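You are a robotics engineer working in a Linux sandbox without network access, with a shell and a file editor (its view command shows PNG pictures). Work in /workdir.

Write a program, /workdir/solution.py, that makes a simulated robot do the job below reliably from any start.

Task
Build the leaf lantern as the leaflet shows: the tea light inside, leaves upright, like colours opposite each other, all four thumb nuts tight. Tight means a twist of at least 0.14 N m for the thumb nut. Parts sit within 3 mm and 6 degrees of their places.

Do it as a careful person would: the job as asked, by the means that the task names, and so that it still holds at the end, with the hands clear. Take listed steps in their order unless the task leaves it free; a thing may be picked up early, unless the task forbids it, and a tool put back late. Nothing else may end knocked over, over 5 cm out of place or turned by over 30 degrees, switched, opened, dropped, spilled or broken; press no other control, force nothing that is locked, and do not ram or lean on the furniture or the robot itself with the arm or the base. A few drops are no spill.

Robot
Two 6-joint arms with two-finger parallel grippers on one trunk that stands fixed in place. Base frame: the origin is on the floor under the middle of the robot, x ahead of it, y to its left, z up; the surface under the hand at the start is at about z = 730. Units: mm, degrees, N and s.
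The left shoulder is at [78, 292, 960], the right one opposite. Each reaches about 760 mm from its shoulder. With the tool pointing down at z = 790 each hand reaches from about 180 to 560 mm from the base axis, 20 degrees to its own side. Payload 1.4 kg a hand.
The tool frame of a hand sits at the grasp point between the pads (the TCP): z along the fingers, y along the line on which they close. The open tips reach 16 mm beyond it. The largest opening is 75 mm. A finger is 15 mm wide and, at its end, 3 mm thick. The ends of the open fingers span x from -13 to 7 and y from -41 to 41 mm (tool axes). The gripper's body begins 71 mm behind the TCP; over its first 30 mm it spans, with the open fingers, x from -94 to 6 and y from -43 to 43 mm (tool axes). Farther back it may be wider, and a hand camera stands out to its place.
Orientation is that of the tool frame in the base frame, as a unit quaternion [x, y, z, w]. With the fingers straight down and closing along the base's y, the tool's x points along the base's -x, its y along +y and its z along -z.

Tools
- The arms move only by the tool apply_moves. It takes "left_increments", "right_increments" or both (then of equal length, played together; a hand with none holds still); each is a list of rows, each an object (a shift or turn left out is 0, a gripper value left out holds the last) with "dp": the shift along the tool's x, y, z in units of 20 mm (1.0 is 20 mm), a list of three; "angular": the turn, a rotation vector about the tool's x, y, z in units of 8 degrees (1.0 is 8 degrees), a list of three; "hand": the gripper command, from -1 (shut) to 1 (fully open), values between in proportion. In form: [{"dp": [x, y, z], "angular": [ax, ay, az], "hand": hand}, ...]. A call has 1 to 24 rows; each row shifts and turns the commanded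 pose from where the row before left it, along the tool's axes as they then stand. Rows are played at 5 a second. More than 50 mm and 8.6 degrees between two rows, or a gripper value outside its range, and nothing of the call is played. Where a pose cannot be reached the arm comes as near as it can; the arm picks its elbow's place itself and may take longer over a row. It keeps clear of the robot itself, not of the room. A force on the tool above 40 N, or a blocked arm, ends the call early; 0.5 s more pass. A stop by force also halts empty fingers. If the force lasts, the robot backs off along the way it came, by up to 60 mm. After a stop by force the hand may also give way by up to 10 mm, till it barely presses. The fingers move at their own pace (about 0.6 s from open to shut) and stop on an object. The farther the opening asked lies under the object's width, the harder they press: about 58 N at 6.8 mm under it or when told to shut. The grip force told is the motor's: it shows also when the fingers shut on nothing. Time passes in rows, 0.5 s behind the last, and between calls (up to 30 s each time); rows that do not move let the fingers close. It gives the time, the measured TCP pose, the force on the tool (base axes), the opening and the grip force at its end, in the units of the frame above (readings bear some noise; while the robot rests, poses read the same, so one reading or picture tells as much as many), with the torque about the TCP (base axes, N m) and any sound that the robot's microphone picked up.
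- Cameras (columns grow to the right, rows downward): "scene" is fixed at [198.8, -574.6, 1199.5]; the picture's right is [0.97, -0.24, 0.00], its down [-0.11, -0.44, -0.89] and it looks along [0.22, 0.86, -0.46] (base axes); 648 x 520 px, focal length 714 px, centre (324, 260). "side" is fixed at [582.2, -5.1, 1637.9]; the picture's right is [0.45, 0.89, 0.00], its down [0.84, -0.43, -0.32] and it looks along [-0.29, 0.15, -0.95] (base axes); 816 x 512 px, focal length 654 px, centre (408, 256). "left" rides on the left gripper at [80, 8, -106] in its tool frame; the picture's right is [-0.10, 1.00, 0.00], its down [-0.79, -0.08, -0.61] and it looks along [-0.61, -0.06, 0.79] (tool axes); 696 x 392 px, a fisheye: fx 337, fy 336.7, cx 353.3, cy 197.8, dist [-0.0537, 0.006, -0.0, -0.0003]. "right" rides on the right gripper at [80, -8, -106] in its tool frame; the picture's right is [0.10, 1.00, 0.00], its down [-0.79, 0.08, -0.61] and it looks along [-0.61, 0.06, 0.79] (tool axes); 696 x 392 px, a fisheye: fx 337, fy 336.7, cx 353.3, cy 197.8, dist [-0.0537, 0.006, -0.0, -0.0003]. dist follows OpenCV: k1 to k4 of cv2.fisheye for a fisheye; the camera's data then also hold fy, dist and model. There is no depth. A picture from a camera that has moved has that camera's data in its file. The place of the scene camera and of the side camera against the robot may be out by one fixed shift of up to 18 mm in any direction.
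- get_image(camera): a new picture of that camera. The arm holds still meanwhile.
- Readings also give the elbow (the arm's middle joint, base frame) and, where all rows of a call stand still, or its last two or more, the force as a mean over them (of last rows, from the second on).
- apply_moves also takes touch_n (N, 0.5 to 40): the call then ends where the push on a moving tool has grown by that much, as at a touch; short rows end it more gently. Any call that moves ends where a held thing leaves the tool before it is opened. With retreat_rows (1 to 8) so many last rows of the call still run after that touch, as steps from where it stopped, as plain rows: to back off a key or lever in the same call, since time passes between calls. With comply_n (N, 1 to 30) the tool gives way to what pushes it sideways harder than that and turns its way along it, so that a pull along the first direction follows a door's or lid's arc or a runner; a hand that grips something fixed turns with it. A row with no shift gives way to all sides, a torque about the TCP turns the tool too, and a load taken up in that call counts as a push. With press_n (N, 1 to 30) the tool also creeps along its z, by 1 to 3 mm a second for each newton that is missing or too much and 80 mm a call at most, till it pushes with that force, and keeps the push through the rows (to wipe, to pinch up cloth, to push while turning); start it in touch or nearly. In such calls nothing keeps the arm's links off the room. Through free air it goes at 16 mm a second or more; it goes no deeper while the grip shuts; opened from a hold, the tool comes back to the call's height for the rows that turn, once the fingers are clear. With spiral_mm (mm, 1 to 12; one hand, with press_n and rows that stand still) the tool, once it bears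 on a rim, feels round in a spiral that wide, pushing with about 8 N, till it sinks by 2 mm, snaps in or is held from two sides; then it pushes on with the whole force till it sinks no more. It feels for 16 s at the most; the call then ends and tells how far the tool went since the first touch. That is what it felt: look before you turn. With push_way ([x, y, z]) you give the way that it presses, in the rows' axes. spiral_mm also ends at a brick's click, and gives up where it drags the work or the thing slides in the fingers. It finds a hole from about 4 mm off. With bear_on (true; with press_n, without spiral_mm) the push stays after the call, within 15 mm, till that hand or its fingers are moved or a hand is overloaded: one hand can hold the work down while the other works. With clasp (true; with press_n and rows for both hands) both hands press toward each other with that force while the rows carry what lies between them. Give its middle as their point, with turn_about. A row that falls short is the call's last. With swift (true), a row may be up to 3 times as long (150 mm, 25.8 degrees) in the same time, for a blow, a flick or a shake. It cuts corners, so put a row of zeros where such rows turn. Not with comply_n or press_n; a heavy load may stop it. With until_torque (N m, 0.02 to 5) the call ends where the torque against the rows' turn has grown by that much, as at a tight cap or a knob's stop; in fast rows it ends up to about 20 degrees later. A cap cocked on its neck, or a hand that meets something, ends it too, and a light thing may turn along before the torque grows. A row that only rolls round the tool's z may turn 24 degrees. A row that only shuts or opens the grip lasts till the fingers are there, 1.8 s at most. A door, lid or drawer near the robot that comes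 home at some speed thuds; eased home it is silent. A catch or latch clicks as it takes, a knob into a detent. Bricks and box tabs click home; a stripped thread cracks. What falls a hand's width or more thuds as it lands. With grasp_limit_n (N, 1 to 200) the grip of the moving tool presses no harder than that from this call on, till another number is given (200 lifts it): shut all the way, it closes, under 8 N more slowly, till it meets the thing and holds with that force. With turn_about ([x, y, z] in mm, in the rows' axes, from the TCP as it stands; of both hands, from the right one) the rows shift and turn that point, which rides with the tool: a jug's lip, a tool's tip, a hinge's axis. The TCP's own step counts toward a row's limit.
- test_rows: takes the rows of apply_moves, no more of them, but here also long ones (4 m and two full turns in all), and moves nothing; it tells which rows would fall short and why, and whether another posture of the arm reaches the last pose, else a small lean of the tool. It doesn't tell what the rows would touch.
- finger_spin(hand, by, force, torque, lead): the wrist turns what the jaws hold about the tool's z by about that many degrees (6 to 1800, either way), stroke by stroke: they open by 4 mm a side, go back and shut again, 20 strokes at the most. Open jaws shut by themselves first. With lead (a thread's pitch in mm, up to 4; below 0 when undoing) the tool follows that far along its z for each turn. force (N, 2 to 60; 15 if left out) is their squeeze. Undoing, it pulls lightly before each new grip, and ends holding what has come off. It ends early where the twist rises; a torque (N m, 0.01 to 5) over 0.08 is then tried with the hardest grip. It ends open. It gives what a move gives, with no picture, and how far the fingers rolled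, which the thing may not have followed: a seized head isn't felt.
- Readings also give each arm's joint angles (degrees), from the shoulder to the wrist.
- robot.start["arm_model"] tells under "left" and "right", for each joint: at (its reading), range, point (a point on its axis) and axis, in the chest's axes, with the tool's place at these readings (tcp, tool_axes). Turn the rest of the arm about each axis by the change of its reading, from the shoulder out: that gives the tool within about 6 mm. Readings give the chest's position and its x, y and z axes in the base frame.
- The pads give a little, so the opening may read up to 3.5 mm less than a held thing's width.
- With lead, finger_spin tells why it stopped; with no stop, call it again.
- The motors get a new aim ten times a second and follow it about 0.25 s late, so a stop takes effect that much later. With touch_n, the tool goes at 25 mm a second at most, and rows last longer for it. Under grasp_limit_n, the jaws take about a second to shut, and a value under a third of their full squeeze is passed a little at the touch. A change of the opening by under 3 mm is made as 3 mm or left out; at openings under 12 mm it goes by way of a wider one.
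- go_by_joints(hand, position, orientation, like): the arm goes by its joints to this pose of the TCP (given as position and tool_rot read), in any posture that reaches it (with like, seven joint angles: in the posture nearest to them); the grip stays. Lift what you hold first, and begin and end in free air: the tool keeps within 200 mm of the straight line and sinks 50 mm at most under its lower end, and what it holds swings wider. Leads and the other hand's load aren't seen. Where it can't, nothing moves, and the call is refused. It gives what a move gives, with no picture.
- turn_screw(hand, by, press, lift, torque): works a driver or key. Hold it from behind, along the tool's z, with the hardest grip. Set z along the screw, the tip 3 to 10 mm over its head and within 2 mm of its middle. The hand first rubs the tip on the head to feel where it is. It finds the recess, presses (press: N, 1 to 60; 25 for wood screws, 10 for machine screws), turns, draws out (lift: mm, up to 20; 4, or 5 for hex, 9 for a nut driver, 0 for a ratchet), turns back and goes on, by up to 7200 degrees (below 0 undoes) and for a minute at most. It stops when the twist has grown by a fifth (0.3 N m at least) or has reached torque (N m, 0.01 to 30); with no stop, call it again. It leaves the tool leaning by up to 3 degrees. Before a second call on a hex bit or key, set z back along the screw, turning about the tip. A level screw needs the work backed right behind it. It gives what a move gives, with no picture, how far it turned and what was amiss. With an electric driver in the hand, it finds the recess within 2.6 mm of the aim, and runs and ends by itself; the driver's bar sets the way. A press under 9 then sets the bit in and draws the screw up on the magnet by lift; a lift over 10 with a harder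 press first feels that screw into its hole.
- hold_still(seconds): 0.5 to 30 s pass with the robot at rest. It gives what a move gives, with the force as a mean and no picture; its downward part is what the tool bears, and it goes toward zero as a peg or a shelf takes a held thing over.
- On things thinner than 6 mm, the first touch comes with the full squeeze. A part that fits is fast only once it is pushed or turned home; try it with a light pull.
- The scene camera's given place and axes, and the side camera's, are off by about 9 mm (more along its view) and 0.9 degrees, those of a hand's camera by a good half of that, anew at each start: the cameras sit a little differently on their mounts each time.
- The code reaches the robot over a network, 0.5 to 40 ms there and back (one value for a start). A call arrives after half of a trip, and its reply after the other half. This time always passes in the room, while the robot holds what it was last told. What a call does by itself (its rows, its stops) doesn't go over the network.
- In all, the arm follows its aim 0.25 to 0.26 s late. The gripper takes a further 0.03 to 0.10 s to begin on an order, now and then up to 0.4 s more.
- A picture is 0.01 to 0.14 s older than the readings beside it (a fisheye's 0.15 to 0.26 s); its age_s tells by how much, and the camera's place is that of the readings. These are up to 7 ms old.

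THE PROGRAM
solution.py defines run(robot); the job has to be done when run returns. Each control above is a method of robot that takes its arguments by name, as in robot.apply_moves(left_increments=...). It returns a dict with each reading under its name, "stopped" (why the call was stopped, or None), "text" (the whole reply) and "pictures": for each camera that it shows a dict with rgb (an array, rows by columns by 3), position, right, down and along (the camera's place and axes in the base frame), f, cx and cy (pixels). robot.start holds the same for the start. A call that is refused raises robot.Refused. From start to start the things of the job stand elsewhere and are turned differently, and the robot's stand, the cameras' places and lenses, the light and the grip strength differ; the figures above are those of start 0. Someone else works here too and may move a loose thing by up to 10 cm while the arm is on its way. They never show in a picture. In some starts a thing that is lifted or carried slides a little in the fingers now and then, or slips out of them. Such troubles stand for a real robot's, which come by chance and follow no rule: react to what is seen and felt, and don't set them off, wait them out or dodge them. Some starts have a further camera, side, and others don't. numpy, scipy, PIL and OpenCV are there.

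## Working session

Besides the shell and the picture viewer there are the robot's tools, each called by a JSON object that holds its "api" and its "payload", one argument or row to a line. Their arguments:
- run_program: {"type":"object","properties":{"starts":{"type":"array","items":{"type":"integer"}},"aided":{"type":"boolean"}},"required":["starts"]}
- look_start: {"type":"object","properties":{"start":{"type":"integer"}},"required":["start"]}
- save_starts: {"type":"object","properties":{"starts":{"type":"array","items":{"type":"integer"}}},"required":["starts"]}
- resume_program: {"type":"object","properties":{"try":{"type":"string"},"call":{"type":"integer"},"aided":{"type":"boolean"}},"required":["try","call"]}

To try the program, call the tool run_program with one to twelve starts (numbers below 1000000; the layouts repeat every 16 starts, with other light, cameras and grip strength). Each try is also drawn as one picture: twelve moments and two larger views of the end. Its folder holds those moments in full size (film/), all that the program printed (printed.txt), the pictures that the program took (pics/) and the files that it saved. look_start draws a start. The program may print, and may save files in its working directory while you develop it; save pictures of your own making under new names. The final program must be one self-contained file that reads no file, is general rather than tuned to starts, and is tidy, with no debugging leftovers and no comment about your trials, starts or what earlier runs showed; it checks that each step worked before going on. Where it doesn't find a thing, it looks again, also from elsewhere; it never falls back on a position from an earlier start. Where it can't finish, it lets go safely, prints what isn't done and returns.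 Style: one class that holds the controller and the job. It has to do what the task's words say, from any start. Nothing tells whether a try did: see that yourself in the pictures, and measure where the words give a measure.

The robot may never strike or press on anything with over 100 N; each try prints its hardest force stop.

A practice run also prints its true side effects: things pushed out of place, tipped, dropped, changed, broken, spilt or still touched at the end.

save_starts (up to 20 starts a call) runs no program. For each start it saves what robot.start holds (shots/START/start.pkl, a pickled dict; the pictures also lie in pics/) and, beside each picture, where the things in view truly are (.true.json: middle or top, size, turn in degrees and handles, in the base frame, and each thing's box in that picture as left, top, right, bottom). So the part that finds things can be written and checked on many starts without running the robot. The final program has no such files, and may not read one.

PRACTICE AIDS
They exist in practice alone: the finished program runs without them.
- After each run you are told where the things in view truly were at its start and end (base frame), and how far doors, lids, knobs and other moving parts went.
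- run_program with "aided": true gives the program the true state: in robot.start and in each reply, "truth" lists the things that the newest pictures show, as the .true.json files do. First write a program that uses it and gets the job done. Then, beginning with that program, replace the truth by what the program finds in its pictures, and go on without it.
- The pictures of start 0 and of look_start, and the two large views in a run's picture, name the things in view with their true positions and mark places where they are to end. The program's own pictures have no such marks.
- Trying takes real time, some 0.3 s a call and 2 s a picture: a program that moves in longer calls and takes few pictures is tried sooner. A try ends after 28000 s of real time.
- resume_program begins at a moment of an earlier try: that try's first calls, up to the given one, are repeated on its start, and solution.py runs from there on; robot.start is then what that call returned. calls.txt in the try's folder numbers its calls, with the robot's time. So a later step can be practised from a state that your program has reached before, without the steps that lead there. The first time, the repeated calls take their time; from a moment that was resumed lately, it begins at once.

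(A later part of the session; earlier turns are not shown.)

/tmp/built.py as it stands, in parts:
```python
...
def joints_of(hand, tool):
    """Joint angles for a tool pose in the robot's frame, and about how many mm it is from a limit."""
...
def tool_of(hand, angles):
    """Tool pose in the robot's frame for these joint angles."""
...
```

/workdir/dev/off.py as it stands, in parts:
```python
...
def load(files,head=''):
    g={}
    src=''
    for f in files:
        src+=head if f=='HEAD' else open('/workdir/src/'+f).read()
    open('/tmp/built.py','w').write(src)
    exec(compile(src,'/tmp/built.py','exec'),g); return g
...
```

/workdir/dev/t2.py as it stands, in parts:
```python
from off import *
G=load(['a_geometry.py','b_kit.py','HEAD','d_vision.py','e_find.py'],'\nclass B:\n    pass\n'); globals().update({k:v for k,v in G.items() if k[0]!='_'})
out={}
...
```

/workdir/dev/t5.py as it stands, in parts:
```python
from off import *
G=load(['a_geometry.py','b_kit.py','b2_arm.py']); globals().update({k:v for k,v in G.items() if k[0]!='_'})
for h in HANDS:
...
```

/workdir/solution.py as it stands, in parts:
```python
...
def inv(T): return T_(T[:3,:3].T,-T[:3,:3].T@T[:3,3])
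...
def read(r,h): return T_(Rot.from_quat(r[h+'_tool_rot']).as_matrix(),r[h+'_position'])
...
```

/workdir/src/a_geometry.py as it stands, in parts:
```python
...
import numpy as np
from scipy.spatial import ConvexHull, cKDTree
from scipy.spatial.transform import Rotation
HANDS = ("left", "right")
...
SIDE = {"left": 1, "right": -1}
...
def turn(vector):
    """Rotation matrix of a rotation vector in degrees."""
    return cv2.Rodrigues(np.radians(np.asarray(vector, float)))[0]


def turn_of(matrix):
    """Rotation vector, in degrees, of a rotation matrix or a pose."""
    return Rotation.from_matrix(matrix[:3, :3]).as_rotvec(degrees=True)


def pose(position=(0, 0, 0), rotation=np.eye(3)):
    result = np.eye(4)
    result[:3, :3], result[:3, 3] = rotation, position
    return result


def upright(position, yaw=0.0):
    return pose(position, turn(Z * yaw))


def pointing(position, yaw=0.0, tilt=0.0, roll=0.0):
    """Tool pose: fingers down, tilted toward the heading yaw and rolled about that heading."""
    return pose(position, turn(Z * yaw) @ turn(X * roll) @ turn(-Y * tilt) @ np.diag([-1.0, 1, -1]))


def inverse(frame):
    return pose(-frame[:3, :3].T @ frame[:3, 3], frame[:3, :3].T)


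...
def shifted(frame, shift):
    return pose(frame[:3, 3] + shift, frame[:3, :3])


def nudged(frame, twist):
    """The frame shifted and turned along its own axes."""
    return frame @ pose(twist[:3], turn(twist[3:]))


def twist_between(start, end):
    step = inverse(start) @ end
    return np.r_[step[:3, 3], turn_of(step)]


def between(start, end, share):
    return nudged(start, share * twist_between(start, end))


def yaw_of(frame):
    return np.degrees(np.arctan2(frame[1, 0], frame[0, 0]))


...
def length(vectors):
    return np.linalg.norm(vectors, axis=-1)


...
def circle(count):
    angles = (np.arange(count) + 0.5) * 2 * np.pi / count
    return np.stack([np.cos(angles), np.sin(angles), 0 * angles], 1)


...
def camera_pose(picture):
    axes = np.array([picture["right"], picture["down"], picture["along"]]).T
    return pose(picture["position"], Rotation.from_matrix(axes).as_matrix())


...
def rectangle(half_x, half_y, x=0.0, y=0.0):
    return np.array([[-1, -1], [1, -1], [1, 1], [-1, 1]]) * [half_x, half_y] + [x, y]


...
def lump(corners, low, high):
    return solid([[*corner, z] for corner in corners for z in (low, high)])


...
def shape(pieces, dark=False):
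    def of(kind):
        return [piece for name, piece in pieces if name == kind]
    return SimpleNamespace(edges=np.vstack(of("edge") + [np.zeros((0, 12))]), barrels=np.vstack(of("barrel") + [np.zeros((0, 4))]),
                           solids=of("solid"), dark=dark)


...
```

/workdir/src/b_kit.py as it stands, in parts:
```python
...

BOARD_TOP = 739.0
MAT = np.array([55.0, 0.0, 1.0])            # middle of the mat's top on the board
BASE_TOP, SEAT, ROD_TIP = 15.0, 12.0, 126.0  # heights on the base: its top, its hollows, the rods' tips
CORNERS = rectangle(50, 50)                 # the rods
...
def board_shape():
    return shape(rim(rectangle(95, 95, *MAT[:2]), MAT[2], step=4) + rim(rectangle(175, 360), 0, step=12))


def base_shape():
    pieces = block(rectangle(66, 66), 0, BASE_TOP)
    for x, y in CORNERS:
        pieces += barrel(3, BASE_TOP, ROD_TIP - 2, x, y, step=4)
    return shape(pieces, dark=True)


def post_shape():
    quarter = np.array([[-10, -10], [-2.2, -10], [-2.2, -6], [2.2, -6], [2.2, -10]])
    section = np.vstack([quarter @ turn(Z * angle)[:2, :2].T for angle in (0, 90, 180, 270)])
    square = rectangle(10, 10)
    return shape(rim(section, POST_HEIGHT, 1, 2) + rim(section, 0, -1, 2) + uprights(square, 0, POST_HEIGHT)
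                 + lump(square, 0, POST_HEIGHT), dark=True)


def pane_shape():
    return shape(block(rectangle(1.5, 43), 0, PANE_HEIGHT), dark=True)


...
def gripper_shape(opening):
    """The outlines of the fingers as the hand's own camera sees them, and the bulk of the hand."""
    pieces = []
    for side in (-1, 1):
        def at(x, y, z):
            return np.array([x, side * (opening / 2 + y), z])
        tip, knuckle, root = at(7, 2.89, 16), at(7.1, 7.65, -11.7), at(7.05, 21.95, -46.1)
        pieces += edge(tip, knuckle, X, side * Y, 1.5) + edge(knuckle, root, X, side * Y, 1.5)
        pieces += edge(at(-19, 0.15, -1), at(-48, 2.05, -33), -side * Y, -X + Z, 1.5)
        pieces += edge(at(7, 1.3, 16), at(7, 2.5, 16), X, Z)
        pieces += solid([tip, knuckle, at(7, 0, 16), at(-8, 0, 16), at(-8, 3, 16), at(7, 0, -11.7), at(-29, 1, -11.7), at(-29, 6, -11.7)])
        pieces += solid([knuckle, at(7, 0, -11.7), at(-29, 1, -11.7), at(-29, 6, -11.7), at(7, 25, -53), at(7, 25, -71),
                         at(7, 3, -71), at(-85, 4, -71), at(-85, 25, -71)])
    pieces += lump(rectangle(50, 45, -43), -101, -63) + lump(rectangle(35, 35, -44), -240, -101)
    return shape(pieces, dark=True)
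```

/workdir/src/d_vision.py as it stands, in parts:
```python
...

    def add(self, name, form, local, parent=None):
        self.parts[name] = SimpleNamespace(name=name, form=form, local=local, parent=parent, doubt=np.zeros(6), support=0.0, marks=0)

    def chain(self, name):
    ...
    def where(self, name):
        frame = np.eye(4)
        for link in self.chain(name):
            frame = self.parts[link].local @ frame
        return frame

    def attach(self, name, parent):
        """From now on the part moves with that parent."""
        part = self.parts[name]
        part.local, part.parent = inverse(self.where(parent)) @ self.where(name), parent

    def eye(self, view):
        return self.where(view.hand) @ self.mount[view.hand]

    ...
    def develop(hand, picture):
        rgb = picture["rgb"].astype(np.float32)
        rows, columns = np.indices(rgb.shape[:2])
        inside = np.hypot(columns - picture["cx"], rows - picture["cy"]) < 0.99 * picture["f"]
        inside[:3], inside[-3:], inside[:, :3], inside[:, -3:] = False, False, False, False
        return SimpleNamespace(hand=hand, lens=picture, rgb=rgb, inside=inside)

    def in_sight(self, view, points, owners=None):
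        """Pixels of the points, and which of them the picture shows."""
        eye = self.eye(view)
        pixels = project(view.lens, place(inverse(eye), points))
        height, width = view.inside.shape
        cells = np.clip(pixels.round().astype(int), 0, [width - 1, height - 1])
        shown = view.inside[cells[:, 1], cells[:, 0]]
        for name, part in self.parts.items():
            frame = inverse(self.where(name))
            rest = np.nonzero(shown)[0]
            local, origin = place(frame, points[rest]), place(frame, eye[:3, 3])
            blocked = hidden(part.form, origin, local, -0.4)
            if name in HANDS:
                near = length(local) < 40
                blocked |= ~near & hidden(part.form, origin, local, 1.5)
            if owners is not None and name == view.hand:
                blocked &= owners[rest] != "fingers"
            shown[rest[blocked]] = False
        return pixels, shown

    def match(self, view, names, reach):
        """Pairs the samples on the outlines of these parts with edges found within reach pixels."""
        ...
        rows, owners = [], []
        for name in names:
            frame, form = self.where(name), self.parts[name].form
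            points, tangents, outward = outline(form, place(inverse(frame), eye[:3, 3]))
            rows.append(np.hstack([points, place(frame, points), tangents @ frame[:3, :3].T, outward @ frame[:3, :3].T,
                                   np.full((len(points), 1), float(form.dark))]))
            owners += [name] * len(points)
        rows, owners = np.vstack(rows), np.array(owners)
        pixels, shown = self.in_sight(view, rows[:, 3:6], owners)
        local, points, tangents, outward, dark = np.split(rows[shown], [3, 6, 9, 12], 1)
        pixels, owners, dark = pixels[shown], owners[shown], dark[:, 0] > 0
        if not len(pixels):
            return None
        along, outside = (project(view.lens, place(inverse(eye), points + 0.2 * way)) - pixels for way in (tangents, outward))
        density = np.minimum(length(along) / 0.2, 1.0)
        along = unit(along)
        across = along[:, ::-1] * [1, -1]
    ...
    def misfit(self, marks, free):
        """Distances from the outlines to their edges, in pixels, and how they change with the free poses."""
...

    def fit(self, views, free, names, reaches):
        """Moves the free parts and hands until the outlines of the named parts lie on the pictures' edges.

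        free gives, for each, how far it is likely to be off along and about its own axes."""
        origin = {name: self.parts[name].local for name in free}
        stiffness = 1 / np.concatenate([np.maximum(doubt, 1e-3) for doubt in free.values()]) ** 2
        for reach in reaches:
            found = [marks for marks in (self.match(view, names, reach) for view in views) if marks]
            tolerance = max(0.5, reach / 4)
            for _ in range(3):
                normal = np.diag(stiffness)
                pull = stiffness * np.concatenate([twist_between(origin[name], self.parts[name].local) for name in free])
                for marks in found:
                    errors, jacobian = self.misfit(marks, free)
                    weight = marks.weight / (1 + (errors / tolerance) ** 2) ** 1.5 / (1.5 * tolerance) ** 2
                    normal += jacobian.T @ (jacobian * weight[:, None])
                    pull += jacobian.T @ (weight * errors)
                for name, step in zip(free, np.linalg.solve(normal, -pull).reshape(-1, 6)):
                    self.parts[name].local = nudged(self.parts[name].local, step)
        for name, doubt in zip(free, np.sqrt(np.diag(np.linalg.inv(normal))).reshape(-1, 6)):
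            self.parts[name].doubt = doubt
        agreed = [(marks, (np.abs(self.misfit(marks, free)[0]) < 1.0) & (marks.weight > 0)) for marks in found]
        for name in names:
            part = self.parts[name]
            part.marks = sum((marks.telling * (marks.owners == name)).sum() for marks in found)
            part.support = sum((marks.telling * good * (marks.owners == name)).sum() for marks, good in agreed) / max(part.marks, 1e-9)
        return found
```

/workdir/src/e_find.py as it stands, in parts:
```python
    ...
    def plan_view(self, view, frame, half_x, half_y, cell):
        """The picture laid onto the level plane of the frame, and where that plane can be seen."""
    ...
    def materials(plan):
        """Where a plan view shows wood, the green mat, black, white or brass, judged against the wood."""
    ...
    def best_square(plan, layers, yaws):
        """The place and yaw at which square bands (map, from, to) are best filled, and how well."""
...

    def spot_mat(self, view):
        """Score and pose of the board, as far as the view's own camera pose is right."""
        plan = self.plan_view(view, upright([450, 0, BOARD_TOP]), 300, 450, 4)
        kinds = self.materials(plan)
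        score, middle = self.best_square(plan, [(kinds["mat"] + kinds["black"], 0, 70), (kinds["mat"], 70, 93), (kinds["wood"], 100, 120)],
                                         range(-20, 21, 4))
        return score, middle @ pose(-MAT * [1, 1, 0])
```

```bash
cd /workdir/src; python - <<'EOF'
import re
s=open('b_kit.py').read()
s=s.replace('''    pieces += lump(rectangle(50, 45, -43), -101, -63) + lump(rectangle(35, 35, -44), -240, -101)
''','''    pieces += lump(rectangle(50, 44, -44), -101, -68) + lump(36 * circle(8)[:, :2] + [-44, 0], -260, -101)
    pieces += lump(rectangle(38, 12, 30), -132, -108)
''')
s=s.replace('BOARD_TOP = 739.0\n','BOARD_TOP = 739.0                           # about; in the robot\'s frame\n')
s+='''

def skin(form, spacing=6.0):
    """Points that cover the solids of a shape."""
    points = []
    for body in form.solids:
        for a, b, c in body.points[ConvexHull(body.points).simplices]:
            count = int(max(length(b - a), length(c - a), length(c - b)) / spacing) + 1
            shares = np.array([(i, j) for i in range(count + 1) for j in range(count + 1 - i)]) / count
            points.append(a + shares @ [b - a, c - a])
    points = np.vstack(points)
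    return points[np.unique((points / (0.6 * spacing)).round(), axis=0, return_index=True)[1]]
'''
open('b_kit.py','w').write(s)

s=open('d_vision.py').read()
s=s.replace('''        self.parts[name] = SimpleNamespace(name=name, form=form, local=local, parent=parent, doubt=np.zeros(6), support=0.0, marks=0)
''','''        self.parts[name] = SimpleNamespace(form=form, local=local, parent=parent, rest=None, slack=slack, spread=np.zeros((6, 6)),
                                           support=0.0, marks=0.0)
''').replace("def add(self, name, form, local, parent=None):","def add(self, name, form, local, parent=None, slack=None):")
s=s.replace("self.mount[view.hand]","self.arms[view.hand].mount")
s=s.replace('''            if owners is not None and name == view.hand:
                blocked &= owners[rest] != "fingers"
''','').replace("def in_sight(self, view, points, owners=None):","def in_sight(self, view, points):").replace("rows[:, 3:6], owners)","rows[:, 3:6])")
a=s.index("    def fit(self")
s=s[:a]+'''    def fit(self, views, priors, names, reaches):
        """Moves parts and hands until the outlines of the named parts lie on the edges in the pictures.

        priors gives, for each one that may move, its likeliest pose and the covariance of that."""
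        stiffness = block_diag(*[np.linalg.inv(spread) for _, spread in priors.values()])
        for reach in reaches:
            found = [marks for marks in (self.match(view, names, reach) for view in views) if marks]
            tolerance = max(0.5, reach / 4)
            for _ in range(3):
                normal = stiffness.copy()
                pull = stiffness @ np.concatenate([twist_between(mean, self.parts[name].local) for name, (mean, _) in priors.items()])
                for marks in found:
                    errors, jacobian = self.misfit(marks, priors)
                    weight = marks.weight / (1 + (errors / tolerance) ** 2) ** 1.5 / (1.5 * tolerance) ** 2
                    normal += jacobian.T @ (jacobian * weight[:, None])
                    pull += jacobian.T @ (weight * errors)
                for name, step in zip(priors, np.linalg.solve(normal, -pull).reshape(-1, 6)):
                    self.parts[name].local = nudged(self.parts[name].local, step)
        spread = np.linalg.inv(normal)
        for slot, name in enumerate(priors):
            self.parts[name].spread = spread[6 * slot:6 * slot + 6, 6 * slot:6 * slot + 6]
        agreed = [(marks, (np.abs(self.misfit(marks, priors)[0]) < 1.0) & (marks.weight > 0)) for marks in found]
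        for name in names:
            part = self.parts[name]
            part.marks = sum((marks.telling * (marks.owners == name)).sum() for marks in found)
            part.support = sum((marks.telling * good * (marks.owners == name)).sum() for marks, good in agreed) / max(part.marks, 1e-9)
        return found

    def snap(self, hand):
        return self.develop(hand, self.robot.get_image(camera=hand)["pictures"][hand])

    def study(self, views, names, reaches=(6, 3, 2), slack=None):
        """Fits the hands and the named parts to the views, and teaches the arms' models what that shows."""
        hands = {view.hand for view in views}
        priors = {hand: self.expected(hand) for hand in hands}
        for name in names:
            part = self.parts[name]
            give = (slack or {}).get(name, part.slack)
            priors[name] = (part.local if part.rest is None else part.rest, np.diag(np.square(give)))
        found = self.fit(views, priors, ["board", *names], reaches)
        if self.parts["board"].support > 0.6:
            for hand in hands:
                self.learn(hand, *priors[hand])
        return found

    def look(self, hands, names, reaches=(6, 3, 2), slack=None):
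        views = [self.snap(hand) for hand in hands]
        self.study(views, names, reaches, slack)
        return views
'''
open('d_vision.py','w').write(s)
s=open('a_geometry.py').read()
s=s.replace("from scipy.spatial import","from scipy.linalg import block_diag\nfrom scipy.spatial import")
open('a_geometry.py','w').write(s)
s=open('e_find.py').read()
a=s.index("    def spot_mat")
s=s[:a]+'''    def spot_board(self, view):
        """Score and pose of the board, as far as the pose of the view's hand is right."""
        plan = self.plan_view(view, self.arms[view.hand].stand @ upright([450, 0, BOARD_TOP]), 300, 400, 4)
        kinds = self.materials(plan)
        score, middle = self.best_square(plan, [(kinds["mat"] + kinds["black"], 0, 70), (kinds["mat"], 70, 93), (kinds["wood"], 100, 120)],
                                         range(-20, 21, 4))
        return score, middle @ pose(-MAT * [1, 1, 0])
'''
open('e_find.py','w').write(s)
EOF
cat > c_class.py <<'EOF'


# An arm is off by: fixed offsets of its joints, their play and sag at the present posture, the
# place of the robot against the board, and the place of the fingers on the wrist.
ARM_DOUBT = np.array([0.3, 0.5, 0.5, 2.5, 2.0, 3.0, 0.12, 0.04, 0.07, 0.13, 0.13, 0.1,
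                      25, 25, 4, 0.5, 0.7, 4, 0.8, 0.8, 0.8, 0.2, 0.2, 0.2])
PLAY_RANGE = np.array([0.5, 25, 25, 25, 25, 25])     # joint travel over which the play is forgotten
LOOK_DOUBT = np.array([0.2, 0.2, 0.2, 0.04, 0.04, 0.04])
FLAT = np.array([1.0, 1.0, 0.02, 0.01, 0.01, 1.0])  # how a thing that lies flat can move


class LanternBuilder:
    """The controller of both arms, and the job."""

    class Trouble(Exception):
        """A step did not work."""

    def __init__(self, robot):
        self.robot, self.reply = robot, robot.start
        self.parts, self.arms = {}, {}
        for hand in HANDS:
            reading = self.reading(hand)
            self.arms[hand] = SimpleNamespace(
                aim=reading, angles=joints_of(hand, reading)[0], opening=None, offsets=np.zeros(6), play=np.zeros(6),
                stand=np.eye(4), tool=np.eye(4), spread=np.diag(ARM_DOUBT ** 2),
                mount=inverse(reading) @ camera_pose(robot.start["pictures"][hand]))
            self.add(hand, None, reading)
        self.note(robot.start)

    # ------------------------------------------------------------------------ where the hands truly are

    def reading(self, hand):
        return pose(self.reply[hand + "_position"], Rotation.from_quat(self.reply[hand + "_tool_rot"]).as_matrix())

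    def width(self, hand):
        return self.reply[hand + "_grip_width"]

    def true_pose(self, hand, reading, change=np.zeros(24)):
        """Where the tool is, over the board, when it reads like this."""
        arm = self.arms[hand]
        angles = joints_of(hand, reading)[0]
        bent = inverse(tool_of(hand, angles)) @ tool_of(hand, angles + arm.offsets + arm.play + change[:6] + change[6:12])
        return nudged(np.eye(4), change[12:18]) @ arm.stand @ reading @ bent @ nudged(arm.tool, change[18:])

    def reading_for(self, hand, goal):
        reading = inverse(self.arms[hand].stand) @ goal
        for _ in range(3):
            reading = reading @ inverse(self.true_pose(hand, reading)) @ goal
        return reading

    def sensitivity(self, hand):
        reading = self.reading(hand)
        here = self.true_pose(hand, reading)
        return np.array([twist_between(here, self.true_pose(hand, reading, 0.01 * change)) for change in np.eye(24)]).T / 0.01

    def expected(self, hand):
        effect = self.sensitivity(hand)
        return self.true_pose(hand, self.reading(hand)), effect @ self.arms[hand].spread @ effect.T + np.diag(LOOK_DOUBT ** 2)

    def learn(self, hand, mean, spread):
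        """Kalman update of the arm's errors with the pose that a look has given the hand."""
        arm, seen = self.arms[hand], self.parts[hand]
        gain = arm.spread @ self.sensitivity(hand).T @ np.linalg.inv(spread)
        change = gain @ twist_between(mean, seen.local)
        arm.spread = arm.spread - gain @ (spread - seen.spread) @ gain.T
        arm.offsets, arm.play = arm.offsets + change[:6], arm.play + change[6:12]
        arm.stand, arm.tool = nudged(np.eye(4), change[12:18]) @ arm.stand, nudged(arm.tool, change[18:])

    def note(self, reply):
        """Takes in the readings of a reply."""
        self.reply = reply
        for hand, arm in self.arms.items():
            angles = joints_of(hand, self.reading(hand))[0]
            kept = np.ones(24)
            kept[6:12] = np.exp(-np.maximum(np.abs(angles - arm.angles) - 0.05, 0) / PLAY_RANGE)
            arm.angles, arm.play = angles, arm.play * kept[6:12]
            arm.spread = arm.spread * np.outer(kept, kept) + np.diag((1 - kept ** 2) * ARM_DOUBT ** 2)
            self.parts[hand].local = self.true_pose(hand, self.reading(hand))
            if arm.opening is None or abs(arm.opening - self.width(hand)) > 0.4:
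                arm.opening = self.width(hand)
                self.parts[hand].form = gripper_shape(arm.opening)

    # ------------------------------------------------------------------------ moving

    def run_rows(self, hand, aims, opening=None, rest=1, pace=35.0, **options):
        """Leads the commanded pose through these poses. Returns why the arm was stopped, if it was."""
        arm = self.arms[hand]
        steps, last = [], arm.aim
        for aim in aims:
            twist = twist_between(last, aim)
            count = int(max(length(twist[:3]) / pace, length(twist[3:]) / 8)) + 1
            steps += [between(last, aim, (k + 1) / count) for k in range(count)]
            last = aim
        steps += [last] * rest
        while steps:
            batch, steps = steps[:24], steps[24:]
            twists = [twist_between(a, b) for a, b in zip([arm.aim] + batch, batch)]
            rows = [{"dp": (twist[:3] / 20).round(6).tolist(), "angular": (twist[3:] / 8).round(6).tolist()} for twist in twists]
            if opening is not None:
                rows[0]["hand"] = float(np.clip(opening / 37.5 - 1, -1, 1))
            self.note(self.robot.apply_moves(**{hand + "_increments": rows}, **options))
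            arm.aim = batch[-1]
            if self.reply["stopped"] or length(twist_between(arm.aim, self.reading(hand))[:3]) > 7:
                arm.aim = self.reading(hand)
                return self.reply["stopped"] or "fell short"
        return None

    def go(self, hand, goal, **options):
        return self.run_rows(hand, [self.reading_for(hand, goal)], **options)

    def set_opening(self, hand, opening, **options):
        return self.run_rows(hand, [], opening, **options)

    def lag(self, hand):
        return inverse(self.reading(hand)) @ self.arms[hand].aim

    def settle_at(self, hand, aim, swing=0.6):
        """Comes to a commanded pose with every joint turning the way it will on going down from there.

        Friction and play then leave the tool in the same place each time."""
        angles = joints_of(hand, aim)[0]
        ways = np.where(joints_of(hand, shifted(aim, -10 * Z))[0] - angles < -0.15, -1, 1)
        before = aim @ inverse(tool_of(hand, angles)) @ tool_of(hand, angles - swing * ways)
        before[2, 3] = max(before[2, 3], aim[2, 3] + 2)
        return self.run_rows(hand, [before, before, between(before, aim, 0.6), aim])
EOF
cat > f_survey.py <<'EOF'

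    # ------------------------------------------------------------------------ getting to know the place

    def calibrate_camera(self, hand, views):
        """Finds how the camera sits on the hand from the fingers, the only thing that stays dark in all views."""
        view = self.develop(hand, dict(views[0].lens, rgb=np.max([view.rgb for view in views], 0)))
        parts = self.parts
        self.parts = {}
        self.add(hand, shape([]), np.eye(4))
        self.add("fingers", shape([("edge", parts[hand].form.edges)], dark=True), np.eye(4), hand)
        self.fit([view], {"fingers": (np.eye(4), np.diag(np.square([3.5] * 3 + [0.35] * 3)))}, ["fingers"], (25, 16, 8, 4, 2))
        fingers, self.parts = self.parts["fingers"], parts
        if fingers.support > 0.8:
            self.arms[hand].mount = inverse(fingers.local) @ self.arms[hand].mount
        return fingers.support > 0.8

    def move_origin(self, board):
        """Makes this pose the origin of the job's frame."""
        for hand, arm in self.arms.items():
            arm.stand = inverse(board) @ arm.stand
        self.note(self.reply)

    def lay_out_kit(self):
        self.add("board", board_shape(), np.eye(4))
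        self.add("base", base_shape(), pose(MAT), slack=0.7 * FLAT)
        for k in range(4):
            self.add(f"post{k}", post_shape(), pose([-50, 150 + 55 * k, 0]), slack=[0.5, 0.5, 0.05, 0.2, 0.2, 1.5])
            self.add(f"pane{k}", pane_shape(), pose([-5 + 45 * k, -235, 0], turn(-2 * Y)), slack=[0.7, 1.5, 0.05, 0.05, 1.5, 0.7])
        for name in self.parts:
            if name[:4] in ("post", "pane"):
                self.parts[name].rest = self.parts[name].local

    def lock_on(self, view):
        """Fits a view whose pose is still rough. Returns whether the board fits."""
        hand = view.hand
        score, board = self.spot_board(view)
        prior = self.expected(hand)
        names = ["board", "base"]
        best = None
        for start in (inverse(board) @ prior[0], prior[0]):
            self.parts[hand].local = start
            self.fit([view], {hand: prior}, ["board"], (24, 16, 10, 6))
            self.fit([view], {hand: prior}, names, (8, 5, 3, 2))
            if best is None or self.parts["board"].support > best[0]:
                best = (self.parts["board"].support, self.parts[hand].local)
        self.parts[hand].local = best[1]
        if best[0] > 0.7:
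            self.study([view], ["base"], (3, 2))
        return best[0] > 0.7
EOF
cat > ../dev/devmix.py <<'EOF'


# ======== dev only
import pickle, time, copy
np.set_printoptions(suppress=True,linewidth=220,precision=2)
LOG=open('log.txt','a') if __name__!='off' else None
def log(*a):
    if LOG: print(*a,file=LOG,flush=True)
class Spy:
    def __init__(s,robot): s._r=robot; s.n=0; s.start=robot.start; s.Refused=robot.Refused; s.truth=robot.start.get('truth')
    def __getattr__(s,k):
        f=getattr(s._r,k)
        def g(**kw):
            r=f(**kw); s.n+=1
            if r.get('truth'): s.truth=r['truth']
            if k!='get_image':
                h='left' if ('left_increments' in kw or kw.get('hand')=='left') else 'right'
                o={a:b for a,b in kw.items() if 'increments' not in a}
                log(f'  #{s.n}',k,h,len(kw.get(h+'_increments',[])),o,'t',r.get('clock'),'w',r.get(h+'_grip_width'),'F',r.get(h+'_force'),'T',r.get(h+'_torque'),r.get('stopped') or '',{a:b for a,b in r.items() if a not in s.start and 'mean' not in a and a not in('allow','truth') } or '')
            return r
        return g
class Dev(LanternBuilder):
    def state(s):
        return dict(parts={n:{k:v for k,v in vars(p).items() if k!='form'} for n,p in s.parts.items()},arms=s.arms,reply={k:v for k,v in s.reply.items() if k not in('pictures','text','truth')},
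                    rest={k:v for k,v in vars(s).items() if k not in('parts','arms','reply','robot')})
    def restore(s,st):
        forms=dict(boar=board_shape,base=base_shape,post=post_shape,pane=pane_shape,roof=roof_shape,nut=nut_shape,ligh=light_shape,dome=dome_shape)
        if 'room_shape' in globals(): forms['room']=room_shape
        s.arms=st['arms']; s.reply=st['reply']; s.parts={}; vars(s).update(st['rest'])
        for n,p in st['parts'].items():
            s.parts[n]=SimpleNamespace(**p,form=gripper_shape(s.arms[n].opening) if n in HANDS else forms[n[:4].rstrip('0123')]())
    def keep(s,tag,**kw):
        with open('states.pkl','ab') as f: pickle.dump(dict(tag=tag,n=s.robot.n,state=s.state(),**kw),f)
    def snap(s,hand):
        v=super().snap(hand); v.n=s.robot.n; return v
    def study(s,views,names,reaches=(6,3,2),slack=None):
        if LOG: s.keep('study',views=[(v.hand,v.n,{k:x for k,x in v.lens.items() if k!='rgb'}) for v in views],names=names,reaches=reaches,slack=slack)
        b={n:s.parts[n].local for n in s.parts}
        f=super().study(views,names,reaches,slack)
        log('   look',[(v.hand,v.n) for v in views],'board %.2f'%s.parts['board'].support,*[f'{v.hand} {twist_between(b[v.hand],s.parts[v.hand].local)}' for v in views],
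            *['| %s %.2f/%d %s'%(n,s.parts[n].support,s.parts[n].marks,twist_between(b[n],s.parts[n].local)) for n in names if s.parts[n].marks>5])
        return f
    def resume(s,run,n):
        f=open(f'/workdir/runs/{run}/states.pkl','rb')
        while True:
            d=pickle.load(f)
            if d['tag']=='mark' and d['n']==n: break
        s.restore(d['state']); s.robot.n=n; s.note(s.robot.start)
    def mark(s,t=''):
        s.keep('mark'); log('== MARK',s.robot.n,t); print('mark',s.robot.n,t)
EOF
cat > ../dev/x1.py <<'EOF'

def survey(s):
    park={'left':pointing([290,380,960]),'right':pointing([290,-380,960])}
    for h in HANDS: s.run_rows(h,[park[h]],75)
    for h in HANDS:
        sg=SIDE[h]; shots=[]
        for T in (pointing([310,sg*150,950],-sg*10,12),pointing([340,sg*110,930],-sg*35,20),pointing([350,sg*30,940],sg*5,8)):
            s.run_rows(h,[T]); shots.append((s.reply,s.snap(h)))
        log('cal',s.calibrate_camera(h,[v for _,v in shots]))
        for r,v in shots:
            s.note(r)
            if 'board' not in s.parts:
                sc,B=s.spot_board(v); log('board',sc,B[:3,3],yaw_of(B)); s.move_origin(B); s.lay_out_kit()
            log('lock',s.lock_on(v),s.arms[h].offsets,twist_between(np.eye(4),inverse(s.arms[h].stand)))
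        for T in (pointing([20,sg*70,190],-sg*85,15),pointing([-10,sg*20,170],-sg*45,10),pointing([-20,0,190],sg*20,20)):
            s.go(h,T); s.look([h],['base'],(10,6,3,2))
        log(s.arms[h].offsets,twist_between(np.eye(4),inverse(s.arms[h].stand)))
        s.run_rows(h,[park[h]])
def run(robot):
    s=Dev(Spy(robot)); survey(s); s.mark('surveyed')
    h='left'
    # repeatability
    G=pointing([10,50,195],0,20); aim=s.reading_for(h,G); s.go(h,G)
    rng=np.random.default_rng(0)
    for mode in('settle','plain'):
      for i in range(8):
        d=rng.normal(size=3)*[1,1,.5]; A=shifted(aim,d)
        s.settle_at(h,A) if mode=='settle' else s.run_rows(h,[A])
        s.look([h],['base'])
        log('REP',mode,d,'true-d',s.where(h)[:3,3]-G[:3,3]-d,turn_of(inverse(G)@s.where(h)),'read-aim',s.reading(h)[:3,3]-A[:3,3])
    # post pick
    names=[f'post{k}' for k in range(4)]
    def grasp(): 
        P=s.where('post0'); return P@pointing([0,0,66],0,15)@pose([0,0,-6])
    s.go(h,shifted(grasp(),110*Z),opening=36); s.look([h],names+['base'])
    s.go(h,shifted(grasp(),55*Z)); s.look([h],names)
    s.go(h,grasp()); s.look([h],names); log('grasp err',twist_between(grasp(),s.where(h)))
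    s.set_opening(h,0); s.parts['post0'].rest=None; s.look([h],names); s.attach('post0',h); s.mark('gripped')
    s.parts['post0'].slack=[1,.3,1,.4,2,.7]
    s.go(h,shifted(s.where(h),30*Z)); s.look([h],names)
    s.go(h,shifted(s.where(h),110*Z)); s.look([h],['post0','base'])
    def target(k,z): return s.where('base')@upright([*CORNERS[k],z])
    s.go(h,target(3,ROD_TIP+12)@inverse(s.parts['post0'].local)); s.look([h],['post0','base'])
    s.go('right',pointing([0,-90,150],90,30)); s.look(['right'],['base'])
    for i in range(4):
        G=target(3,ROD_TIP+4)@inverse(s.parts['post0'].local)
        s.settle_at(h,s.reading_for(h,G)@s.lag(h)); s.look([h],['post0','base'])
        log('ERR mono',twist_between(target(3,ROD_TIP+4),s.where('post0')))
    s.look([h,'right'],['post0','base']); log('ERR stereo',twist_between(target(3,ROD_TIP+4),s.where('post0')))
    s.mark('aligned')
    for dz in(12,20,30,30,20,10):
        r=s.run_rows(h,[shifted(s.arms[h].aim,-dz*Z)],touch_n=5); s.look([h,'right'],['post0','base']); log('DOWN',r,twist_between(target(3,SEAT),s.where('post0')))
        if r: break
    s.mark('down')
    s.set_opening(h,30); s.attach('post0','base'); s.look([h,'right'],['post0','base']); log('END',twist_between(target(3,SEAT),s.where('post0')))
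    s.go(h,shifted(s.where(h),70*Z))
EOF
cat > ../dev/mk.sh <<'EOF'
#!/bin/sh
# usage: mk.sh [dev experiment file]   (no argument: clean build)
cd /workdir
if [ -n "$1" ]; then cat $(ls src/[a-y]*.py | sort) dev/devmix.py "$@" > solution.py; else cat $(ls src/*.py | sort) > solution.py; fi
python -m py_compile solution.py
EOF
mv b_kit.py b1_kit.py; export LC_ALL=C; ls | sort; cd ..; sh dev/mk.sh dev/x1.py
```

```text
a_geometry.py
b1_kit.py
b2_arm.py
c_class.py
d_vision.py
e_find.py
f_survey.py
```

{"api": "run_program", "payload": {
  "starts": [6]
}}

```text
start 6: the program ran to its end; ended at 87 s after 94 calls; force stops 0; side effects: none; picture: runs/005_start6/film.png
truly, at the start (base frame, mm): battery tea light middle [191.0, 38.0, 755.0], turned -123.0 degrees; grooved post middle [300.0, 287.0, 789.0], turned -90.0 degrees; lantern pane middle [344.0, -263.0, 788.0], turned -90.0 degrees; grooved post middle [300.0, 232.0, 789.0], turned -90.0 degrees; lantern pane middle [434.0, -263.0, 788.0], turned -90.0 degrees; grooved post middle [300.0, 177.0, 789.0], turned -90.0 degrees; lantern pane middle [479.0, -263.0, 788.0], turned -90.0 degrees; grooved post middle [300.0, 122.0, 789.0], turned -90.0 degrees; lantern pane middle [389.0, -263.0, 788.0], turned -90.0 degrees; lantern roof middle [417.0, 218.0, 749.0], turned 92.0 degrees; lantern dome middle [249.0, -386.0, 757.0], turned -15.0 degrees; thumb nut middle [299.0, 58.0, 746.0], turned -121.0 degrees; thumb nut middle [284.0, -33.0, 746.0], turned 175.0 degrees; thumb nut middle [302.0, -87.0, 746.0], turned 162.0 degrees; thumb nut middle [245.0, -35.0, 746.0], turned -118.0 degrees; lantern work board middle [350.0, -28.0, 745.0], turned -90.0 degrees
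truly, at the end (base frame, mm): battery tea light middle [191.0, 38.0, 755.0], turned -123.0 degrees; grooved post middle [300.0, 287.0, 789.0], turned -90.0 degrees; lantern pane middle [344.0, -263.0, 788.0], turned -90.0 degrees; grooved post middle [300.0, 232.0, 789.0], turned -90.0 degrees; lantern pane middle [434.0, -263.0, 788.0], turned -90.0 degrees; grooved post middle [300.0, 177.0, 789.0], turned -90.0 degrees; lantern pane middle [479.0, -263.0, 788.0], turned -90.0 degrees; grooved post middle [355.0, 23.0, 801.0], turned -91.0 degrees; lantern pane middle [389.0, -263.0, 788.0], turned -90.0 degrees; lantern roof middle [417.0, 218.0, 749.0], turned 92.0 degrees; lantern dome middle [249.0, -386.0, 757.0], turned -15.0 degrees; thumb nut middle [299.0, 58.0, 746.0], turned -121.0 degrees; thumb nut middle [284.0, -33.0, 746.0], turned 175.0 degrees; thumb nut middle [302.0, -87.0, 746.0], turned 162.0 degrees; thumb nut middle [245.0, -35.0, 746.0], turned -118.0 degrees; lantern base middle [405.0, -28.0, 803.0], turned -90.0 degrees
mark 28 surveyed
mark 69 gripped
mark 87 aligned
mark 90 down
```

```bash
cd /workdir; grep -v "^  #" runs/005_start6/log.txt | cut -c1-330 | awk '/REP/||!/look/||NR<22||NR>55'; tail -14 runs/005_start6/log.txt | grep "#"
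```

```text
cal True
board 0.5193884 [355.13 -56.16 739.  ] -4.0
   look [('left', 4)] board 1.00 left [-0.68 -0.77 -0.49 -0.1   0.1  -0.01] | base 0.81/234 [ 0.49 -0.67 -0.    0.   -0.   -0.06]
lock True [-0.    0.2   0.14  1.97 -1.01  0.08] [331.49 -29.01 739.83  -0.12  -0.21  -3.32]
   look [('left', 6)] board 0.95 left [ 0.16 -0.18  0.   -0.02 -0.03  0.02] | base 0.81/266 [-0.21 -0.09 -0.    0.   -0.   -0.03]
lock True [-0.07  0.24  0.23  1.98 -1.27 -2.57] [339.96 -29.96 740.55  -0.43  -0.42  -0.83]
   look [('left', 8)] board 0.95 left [-0.09  0.51  0.1   0.06  0.04 -0.05] | base 0.88/315 [-0.06  0.55 -0.    0.   -0.    0.  ]
lock True [-0.09  0.1   0.2   2.7  -1.07 -2.63] [335.63 -29.63 740.89  -0.43   0.04  -0.89]
   look [('left', 10)] board 0.97 left [-0.41 -3.31  0.83  0.28  0.14  0.19] | base 0.88/300 [-0.01  0.13  0.   -0.    0.    0.08]
   look [('left', 12)] board 0.97 left [-0.22  0.98 -0.27 -0.06 -0.02 -0.06] | base 0.87/343 [ 0.06  0.01  0.    0.   -0.   -0.09]
   look [('left', 14)] board 0.99 left [ 0.08  0.27  0.04  0.03 -0.09 -0.1 ] | base 0.82/297 [ 0.3  -0.04 -0.    0.    0.    0.03]
[-0.15  0.    0.25  2.88 -0.97 -3.02] [335.7  -30.98 741.79  -0.56   0.21  -0.6 ]
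cal True
   look [('right', 17)] board 0.99 right [-0.13  0.54 -0.15  0.06  0.02 -0.02] | base 0.83/261 [ 0.    0.45  0.   -0.   -0.   -0.02]
lock True [-0.03 -0.08 -0.05 -0.86  2.28  0.68] [358.05 -34.63 738.74   0.05   0.22  -1.43]
   look [('right', 19)] board 0.98 right [ 0.12  0.12 -0.    0.01 -0.02 -0.03] | base 0.82/345 [-0.15  0.06 -0.   -0.    0.    0.06]
lock True [-0.06 -0.04 -0.03 -1.07  1.95 -1.01] [355.35 -33.03 738.67   0.06   0.19   0.34]
   look [('right', 21)] board 1.00 right [-0.09 -0.45  0.2  -0.07 -0.01  0.07] | base 0.86/320 [ 0.08 -0.39  0.   -0.    0.   -0.08]
lock True [-0.08  0.19 -0.1  -1.18  2.   -0.96] [356.55 -31.92 738.26   0.17   0.17   0.28]
   look [('right', 23)] board 0.97 right [-0.53  1.16  0.14 -0.07  0.04 -0.23] | base 0.89/306 [-0.36  0.    0.    0.    0.    0.09]
   look [('right', 25)] board 0.99 right [ 0.16 -1.01  0.25  0.17  0.01  0.1 ] | base 0.89/353 [ 0.22  0.03  0.    0.   -0.   -0.02]
[-0.09  0.26 -0.1  -1.02  1.83 -0.8 ] [355.12 -31.2  738.02   0.24   0.5    0.12]
== MARK 28 surveyed
REP settle [ 0.13 -0.13  0.32] true-d [-1.64 -1.1   1.14] [ 0.03 -0.05  0.26] read-aim [-0.71  0.12  0.31]
REP settle [ 0.1  -0.54  0.18] true-d [-1.63 -1.83  1.21] [ 0.01 -0.06  0.29] read-aim [-0.39 -0.58  1.15]
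REP settle [ 1.3   0.95 -0.35] true-d [-0.81 -1.19  0.94] [-0.11  0.05  0.15] read-aim [ 0.31 -0.06  0.79]
REP settle [-1.27 -0.62  0.02] true-d [-1.09 -2.39  1.11] [-0.16  0.02  0.09] read-aim [-0.42 -1.79  0.91]
REP settle [-2.33 -0.22 -0.62] true-d [-0.68 -2.35  0.61] [-0.17  0.05  0.04] read-aim [ 0.34 -1.4   0.56]
REP settle [-0.73 -0.54 -0.16] true-d [-2.58 -1.51  0.51] [-0.26  0.14  0.06] read-aim [-1.66 -0.57  0.49]
REP settle [ 0.41  1.04 -0.06] true-d [-0.81 -1.04  1.42] [-0.2   0.13 -0.06] read-aim [ 0.2  -0.06  1.2 ]
REP settle [ 1.37 -0.67  0.18] true-d [-2.24 -1.77  0.6 ] [-0.21 -0.09 -0.15] read-aim [-1.26 -0.85  0.56]
REP plain [ 0.9   0.09 -0.37] true-d [-2.16 -1.96 -0.22] [-0.21 -0.06 -0.12] read-aim [-0.99 -0.91 -0.19]
REP plain [-0.92 -0.46  0.11] true-d [-1.27 -0.83 -0.82] [-0.27  0.02 -0.04] read-aim [-0.17 -0.36 -0.08]
REP plain [-1.01 -0.21 -0.08] true-d [-1.66 -0.61 -0.82] [-0.33  0.05  0.02] read-aim [-0.98 -0.21 -0.79]
REP plain [0.54 0.21 0.18] true-d [-2.4  -1.09 -0.7 ] [-0.23 -0.07 -0.13] read-aim [-1.33 -0.13 -0.64]
REP plain [-0.65 -0.13  0.39] true-d [-1.49 -0.74 -0.6 ] [-0.25 -0.07 -0.11] read-aim [-0.94 -0.39 -0.46]
REP plain [ 1.49 -1.26  0.76] true-d [-2.4  -0.8   0.51] [-0.1  -0.28 -0.14] read-aim [-1.78 -0.26  0.58]
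REP plain [1.35 0.78 0.13] true-d [-3.1  -0.73 -0.75] [-0.31 -0.02 -0.02] read-aim [-1.94  0.2  -0.5 ]
REP plain [-0.31  1.46  0.98] true-d [-2.11 -0.57 -1.26] [-0.32  0.03 -0.02] read-aim [-1.18  0.43 -1.35]
   look [('left', 63)] board 0.97 left [-1.03  0.45  0.14 -0.   -0.11 -0.2 ] | post0 0.78/74 [ 0.06 -0.17  0.    0.03  0.05 -0.15] | post1 0.81/75 [ 0.14 -0.11  0.    0.05  0.02  0.22] | post2 0.84/88 [ 0.08  0.06  0.   -0.06  0.06 -0.12] | post3 0.86/91 [ 0.03  0.25  0.   -0.07  0.04 -0.4 ] | base 0.81/298 [ 0.18 -0.56 -0.    0
   look [('left', 65)] board 0.99 left [-0.73  0.62  0.27 -0.07  0.02 -0.19] | post0 0.75/93 [-0.06 -0.15  0.    0.02 -0.05  0.12] | post1 0.78/96 [-0.02 -0.19 -0.   -0.03 -0.02 -0.01] | post2 0.83/99 [ 0.09 -0.11 -0.    0.01 -0.05 -0.26] | post3 0.87/100 [ 0.11  0.02  0.    0.01 -0.04  0.04]
   look [('left', 67)] board 0.94 left [-0.73 -0.05 -0.66  0.09 -0.14 -0.18] | post0 0.78/103 [ 0.12 -0.01  0.01 -0.02  0.04  0.06] | post1 0.76/95 [ 0.2  -0.14 -0.   -0.04 -0.04 -0.22] | post2 0.79/102 [ 0.25 -0.13 -0.    0.03 -0.05 -0.01] | post3 0.80/94 [ 0.15 -0.32 -0.   -0.01 -0.05 -0.01]
grasp err [ 0.02 -2.21 -2.27  0.03 -0.13 -0.21]
   look [('left', 69)] board 0.99 left [ 0.58 -0.16  0.35 -0.05  0.09  0.05] | post0 0.50/89 [ 0.02 -0.24  0.    0.03  0.06  0.22] | post1 0.77/102 [-0.11  0.02  0.   -0.03  0.01  0.67] | post2 0.84/102 [-0.18  0.13  0.    0.01  0.02  0.02] | post3 0.81/93 [-0.23  0.22  0.    0.01  0.03  0.02]
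== MARK 69 gripped
   look [('left', 71)] board 0.98 left [ 0.16  0.58  0.61 -0.08  0.08 -0.07] | post0 0.55/87 [ 0.43 -0.64 -0.    0.24 -0.09  0.58] | post1 0.76/101 [-0.11  0.11  0.    0.06  0.09 -0.18] | post2 0.80/101 [-0.    0.24  0.01 -0.02  0.05 -0.13] | post3 0.78/100 [-0.02  0.35  0.01 -0.04  0.07  0.32]
   look [('left', 73)] board 0.99 left [-0.15  0.17 -0.11 -0.01 -0.02 -0.01] | post0 0.88/97 [-0.17 -0.22  0.24  0.55 -0.16 -0.54] | base 0.83/296 [ 0.08  0.03 -0.    0.    0.    0.03]
   look [('left', 75)] board 0.98 left [-0.06  0.93  0.09 -0.11  0.08 -0.02] | post0 0.86/97 [ 0.22 -0.09 -0.07 -0.03 -0.08 -0.31] | base 0.91/231 [ 0.11  0.37  0.    0.   -0.   -0.14]
   look [('right', 77)] board 0.94 right [ 0.18  0.36 -0.49 -0.16 -0.06  0.08] | base 0.88/337 [-0.61  0.17  0.   -0.    0.    0.02]
   look [('left', 79)] board 1.00 left [ 0.68 -1.12 -0.25  0.1  -0.04  0.2 ] | post0 0.89/97 [-0.15 -0.09 -0.07 -0.07  0.21 -0.1 ] | base 0.86/234 [ 0.41 -0.11  0.    0.   -0.    0.03]
ERR mono [-1.24 -3.35  0.1  -0.14  0.04 -0.17]
   look [('left', 81)] board 1.00 left [ 0.37 -0.29 -0.04  0.    0.03  0.07] | post0 0.88/97 [ 0.04 -0.04  0.05 -0.01 -0.07 -0.16] | base 0.85/233 [ 0.12  0.07  0.    0.   -0.   -0.06]
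ERR mono [ 1.06 -0.79  0.63  0.22 -0.33 -0.36]
   look [('left', 83)] board 1.00 left [ 0.05 -0.07 -0.09  0.01  0.    0.03] | post0 0.82/98 [ 0.02 -0.03 -0.03 -0.06 -0.04  0.01] | base 0.88/237 [ 0.02 -0.05  0.    0.   -0.    0.04]
ERR mono [-0.77  0.52 -2.96  0.09 -0.05  0.17]
   look [('left', 85)] board 1.00 left [ 0.36 -0.27  0.03 -0.01  0.03  0.07] | post0 0.85/99 [-0.01 -0.05 -0.09 -0.04  0.14 -0.09] | base 0.88/234 [-0.05  0.04  0.    0.   -0.   -0.  ]
ERR mono [ 0.67  1.23 -0.02 -0.14  0.14 -0.17]
   look [('left', 86), ('right', 87)] board 0.97 left [ 0.23 -0.06 -0.09 -0.02  0.01  0.02] right [ 0.22 -0.11 -0.17  0.01  0.09  0.04] | post0 0.88/151 [ 0.1   0.    0.06  0.01 -0.14  0.05] | base 0.86/574 [-0.38  0.    0.    0.    0.    0.06]
ERR stereo [ 0.96  1.25  0.06 -0.11  0.02 -0.19]
== MARK 87 aligned
   look [('left', 89), ('right', 90)] board 0.96 left [-0.09  0.32  0.03 -0.06 -0.02 -0.02] right [-0.17  0.04 -0.12 -0.01 -0.05 -0.02] | post0 0.91/151 [-0.01 -0.   -0.05  0.01  0.08 -0.15] | base 0.87/578 [-0.01 -0.16  0.    0.    0.   -0.05]
DOWN stopped in row 2 (left hand): the force on the tool changed by as much as was asked; the commanded pose now lies on the row's line, as far along as the tool got [  0.45   0.71 111.5   -0.27   0.18  -0.39]
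== MARK 90 down
   look [('left', 92), ('right', 93)] board 0.96 left [-0.09  0.16  0.02 -0.03 -0.02 -0.03] right [-0.01  0.01 -0.09  0.01 -0.03  0.02] | post0 0.47/151 [ 0.07 -0.07  0.2   0.   -0.04 -0.03] | base 0.82/579 [-0.04  0.03  0.    0.    0.    0.04]
END [  0.42   0.45 111.68  -0.3    0.16  -0.44]
  #84 apply_moves left 5 {} t 83.6 w 19.2 F [0.5, -0.7, -0.2] T [0.0, 0.03, 0.0]  {"left joints allow a turn about the tool's z of": [160.0, -70.0]}
  #88 apply_moves left 2 {'touch_n': 5} t 85.1 w 19.2 F [-1.2, 1.0, -0.2] T [0.02, 0.01, 0.0] stopped in row 2 (left hand): the force on the tool changed by as much as was asked; the commanded pose now lies on the row's line, as far along as the tool got {"left joints allow a turn about the tool's z of": [160.0, -70.0], 'stopped in row 2 (left hand)': "the force on the tool changed by as much as was asked; the commanded pose now lies on the row's line, as far along as the tool got"}
  #91 apply_moves left 1 {} t 86.0 w 30.3 F [0.2, 0.1, 0.0] T [0.01, -0.01, 0.0]  {"left joints allow a turn about the tool's z of": [160.0, -70.0]}
  #94 apply_moves left 3 {} t 87.3 w 30.3 F [-2.5, 0.7, -0.8] T [0.02, -0.02, 0.0]  {"left joints allow a turn about the tool's z of": [160.0, -70.0]}
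```

View /workdir/runs/005_start6/film.png

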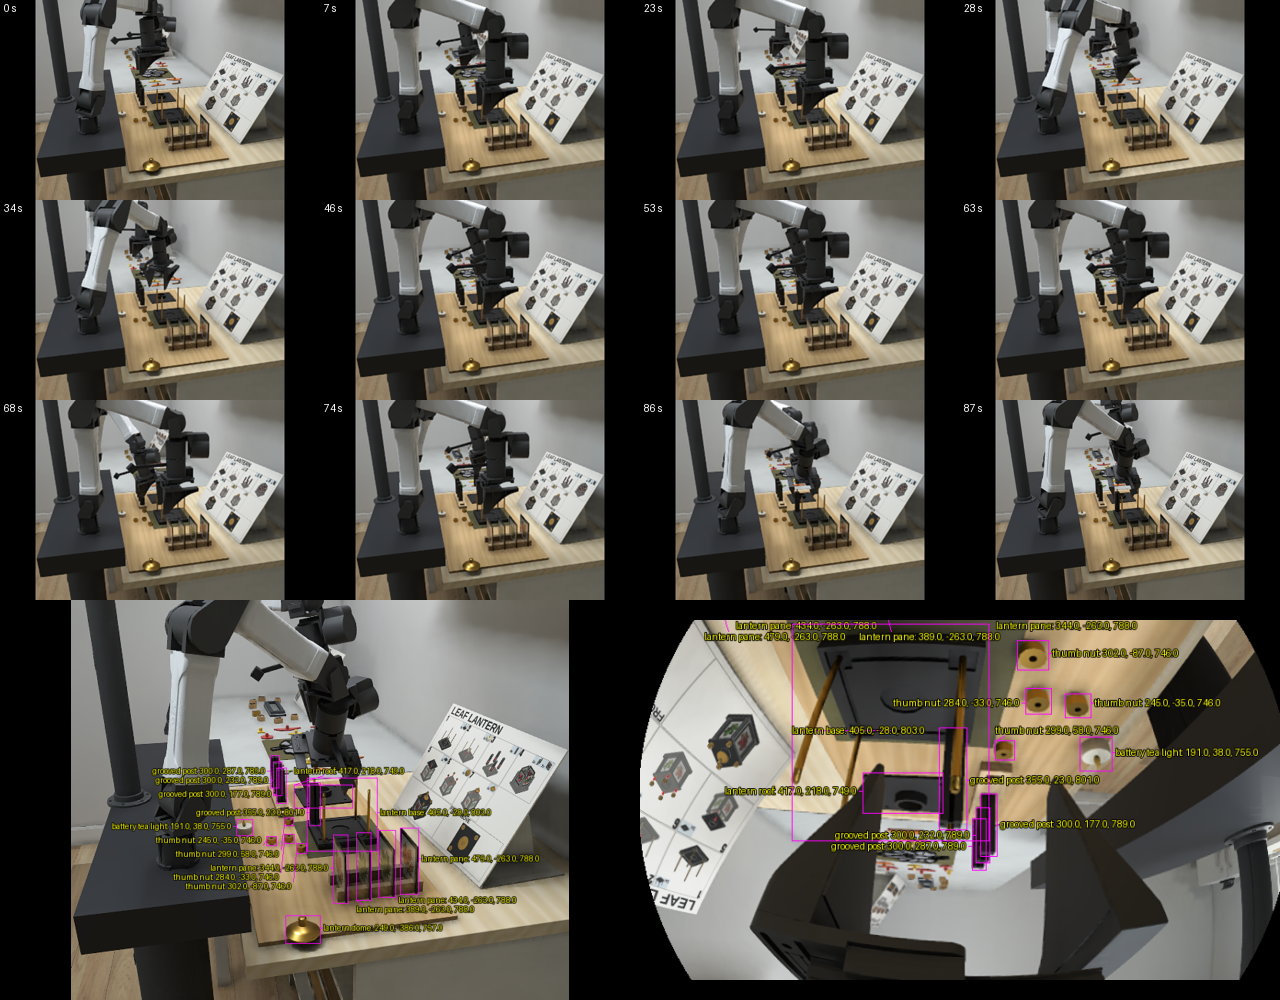

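```bash
cd /workdir; cat > dev/x2.py <<'EOF'

def run(robot):
    s=Dev(Spy(robot)); s.resume('005_start6',28)
    h='left'; G=pointing([10,50,195],0,20); aim=s.reading_for(h,G); s.go(h,G)
    def rep(t):
        A=s.arms[h].aim; q=np.array(s.reply[h+'_joint angles'])[[0,1,3,4,5,6]]
        log('R',t,'aim',A[:3,3]-aim[:3,3],'read-aim',s.reading(h)[:3,3]-A[:3,3],'dq',joints_of(h,s.reading(h))[0]-joints_of(h,A)[0],'q',q,'F',s.reply[h+'_force'])
    rep('0')
    for i in range(3): s.run_rows(h,[],rest=3); rep('still')
    for ax in (X,Y,-Z):
        for sg in (1,-1):
            for i in range(7): s.run_rows(h,[shifted(s.arms[h].aim,sg*.5*ax)],rest=0); rep('step')
    rng=np.random.default_rng(0)
    for i in range(8):
        A=shifted(aim,rng.normal(size=3)*[1,1,.5]); q=joints_of(h,A)[0]
        s.run_rows(h,[A@inverse(tool_of(h,q))@tool_of(h,q+a*np.array([1,1,-1,1,1,1])) for a in .8*(-.8)**np.arange(14)]+[A]); rep('dither')
    for i in range(8):
        A=shifted(aim,rng.normal(size=3)*[1,1,.5]); q=joints_of(h,A)[0]
        s.run_rows(h,[A@inverse(tool_of(h,q))@tool_of(h,q-a*np.array([1,1,1,-1,1,1])) for a in [.8,.8]+list(np.linspace(.7,0,12))]); rep('slow')
EOF
sh dev/mk.sh dev/x2.py
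```

```text
(no output)
```

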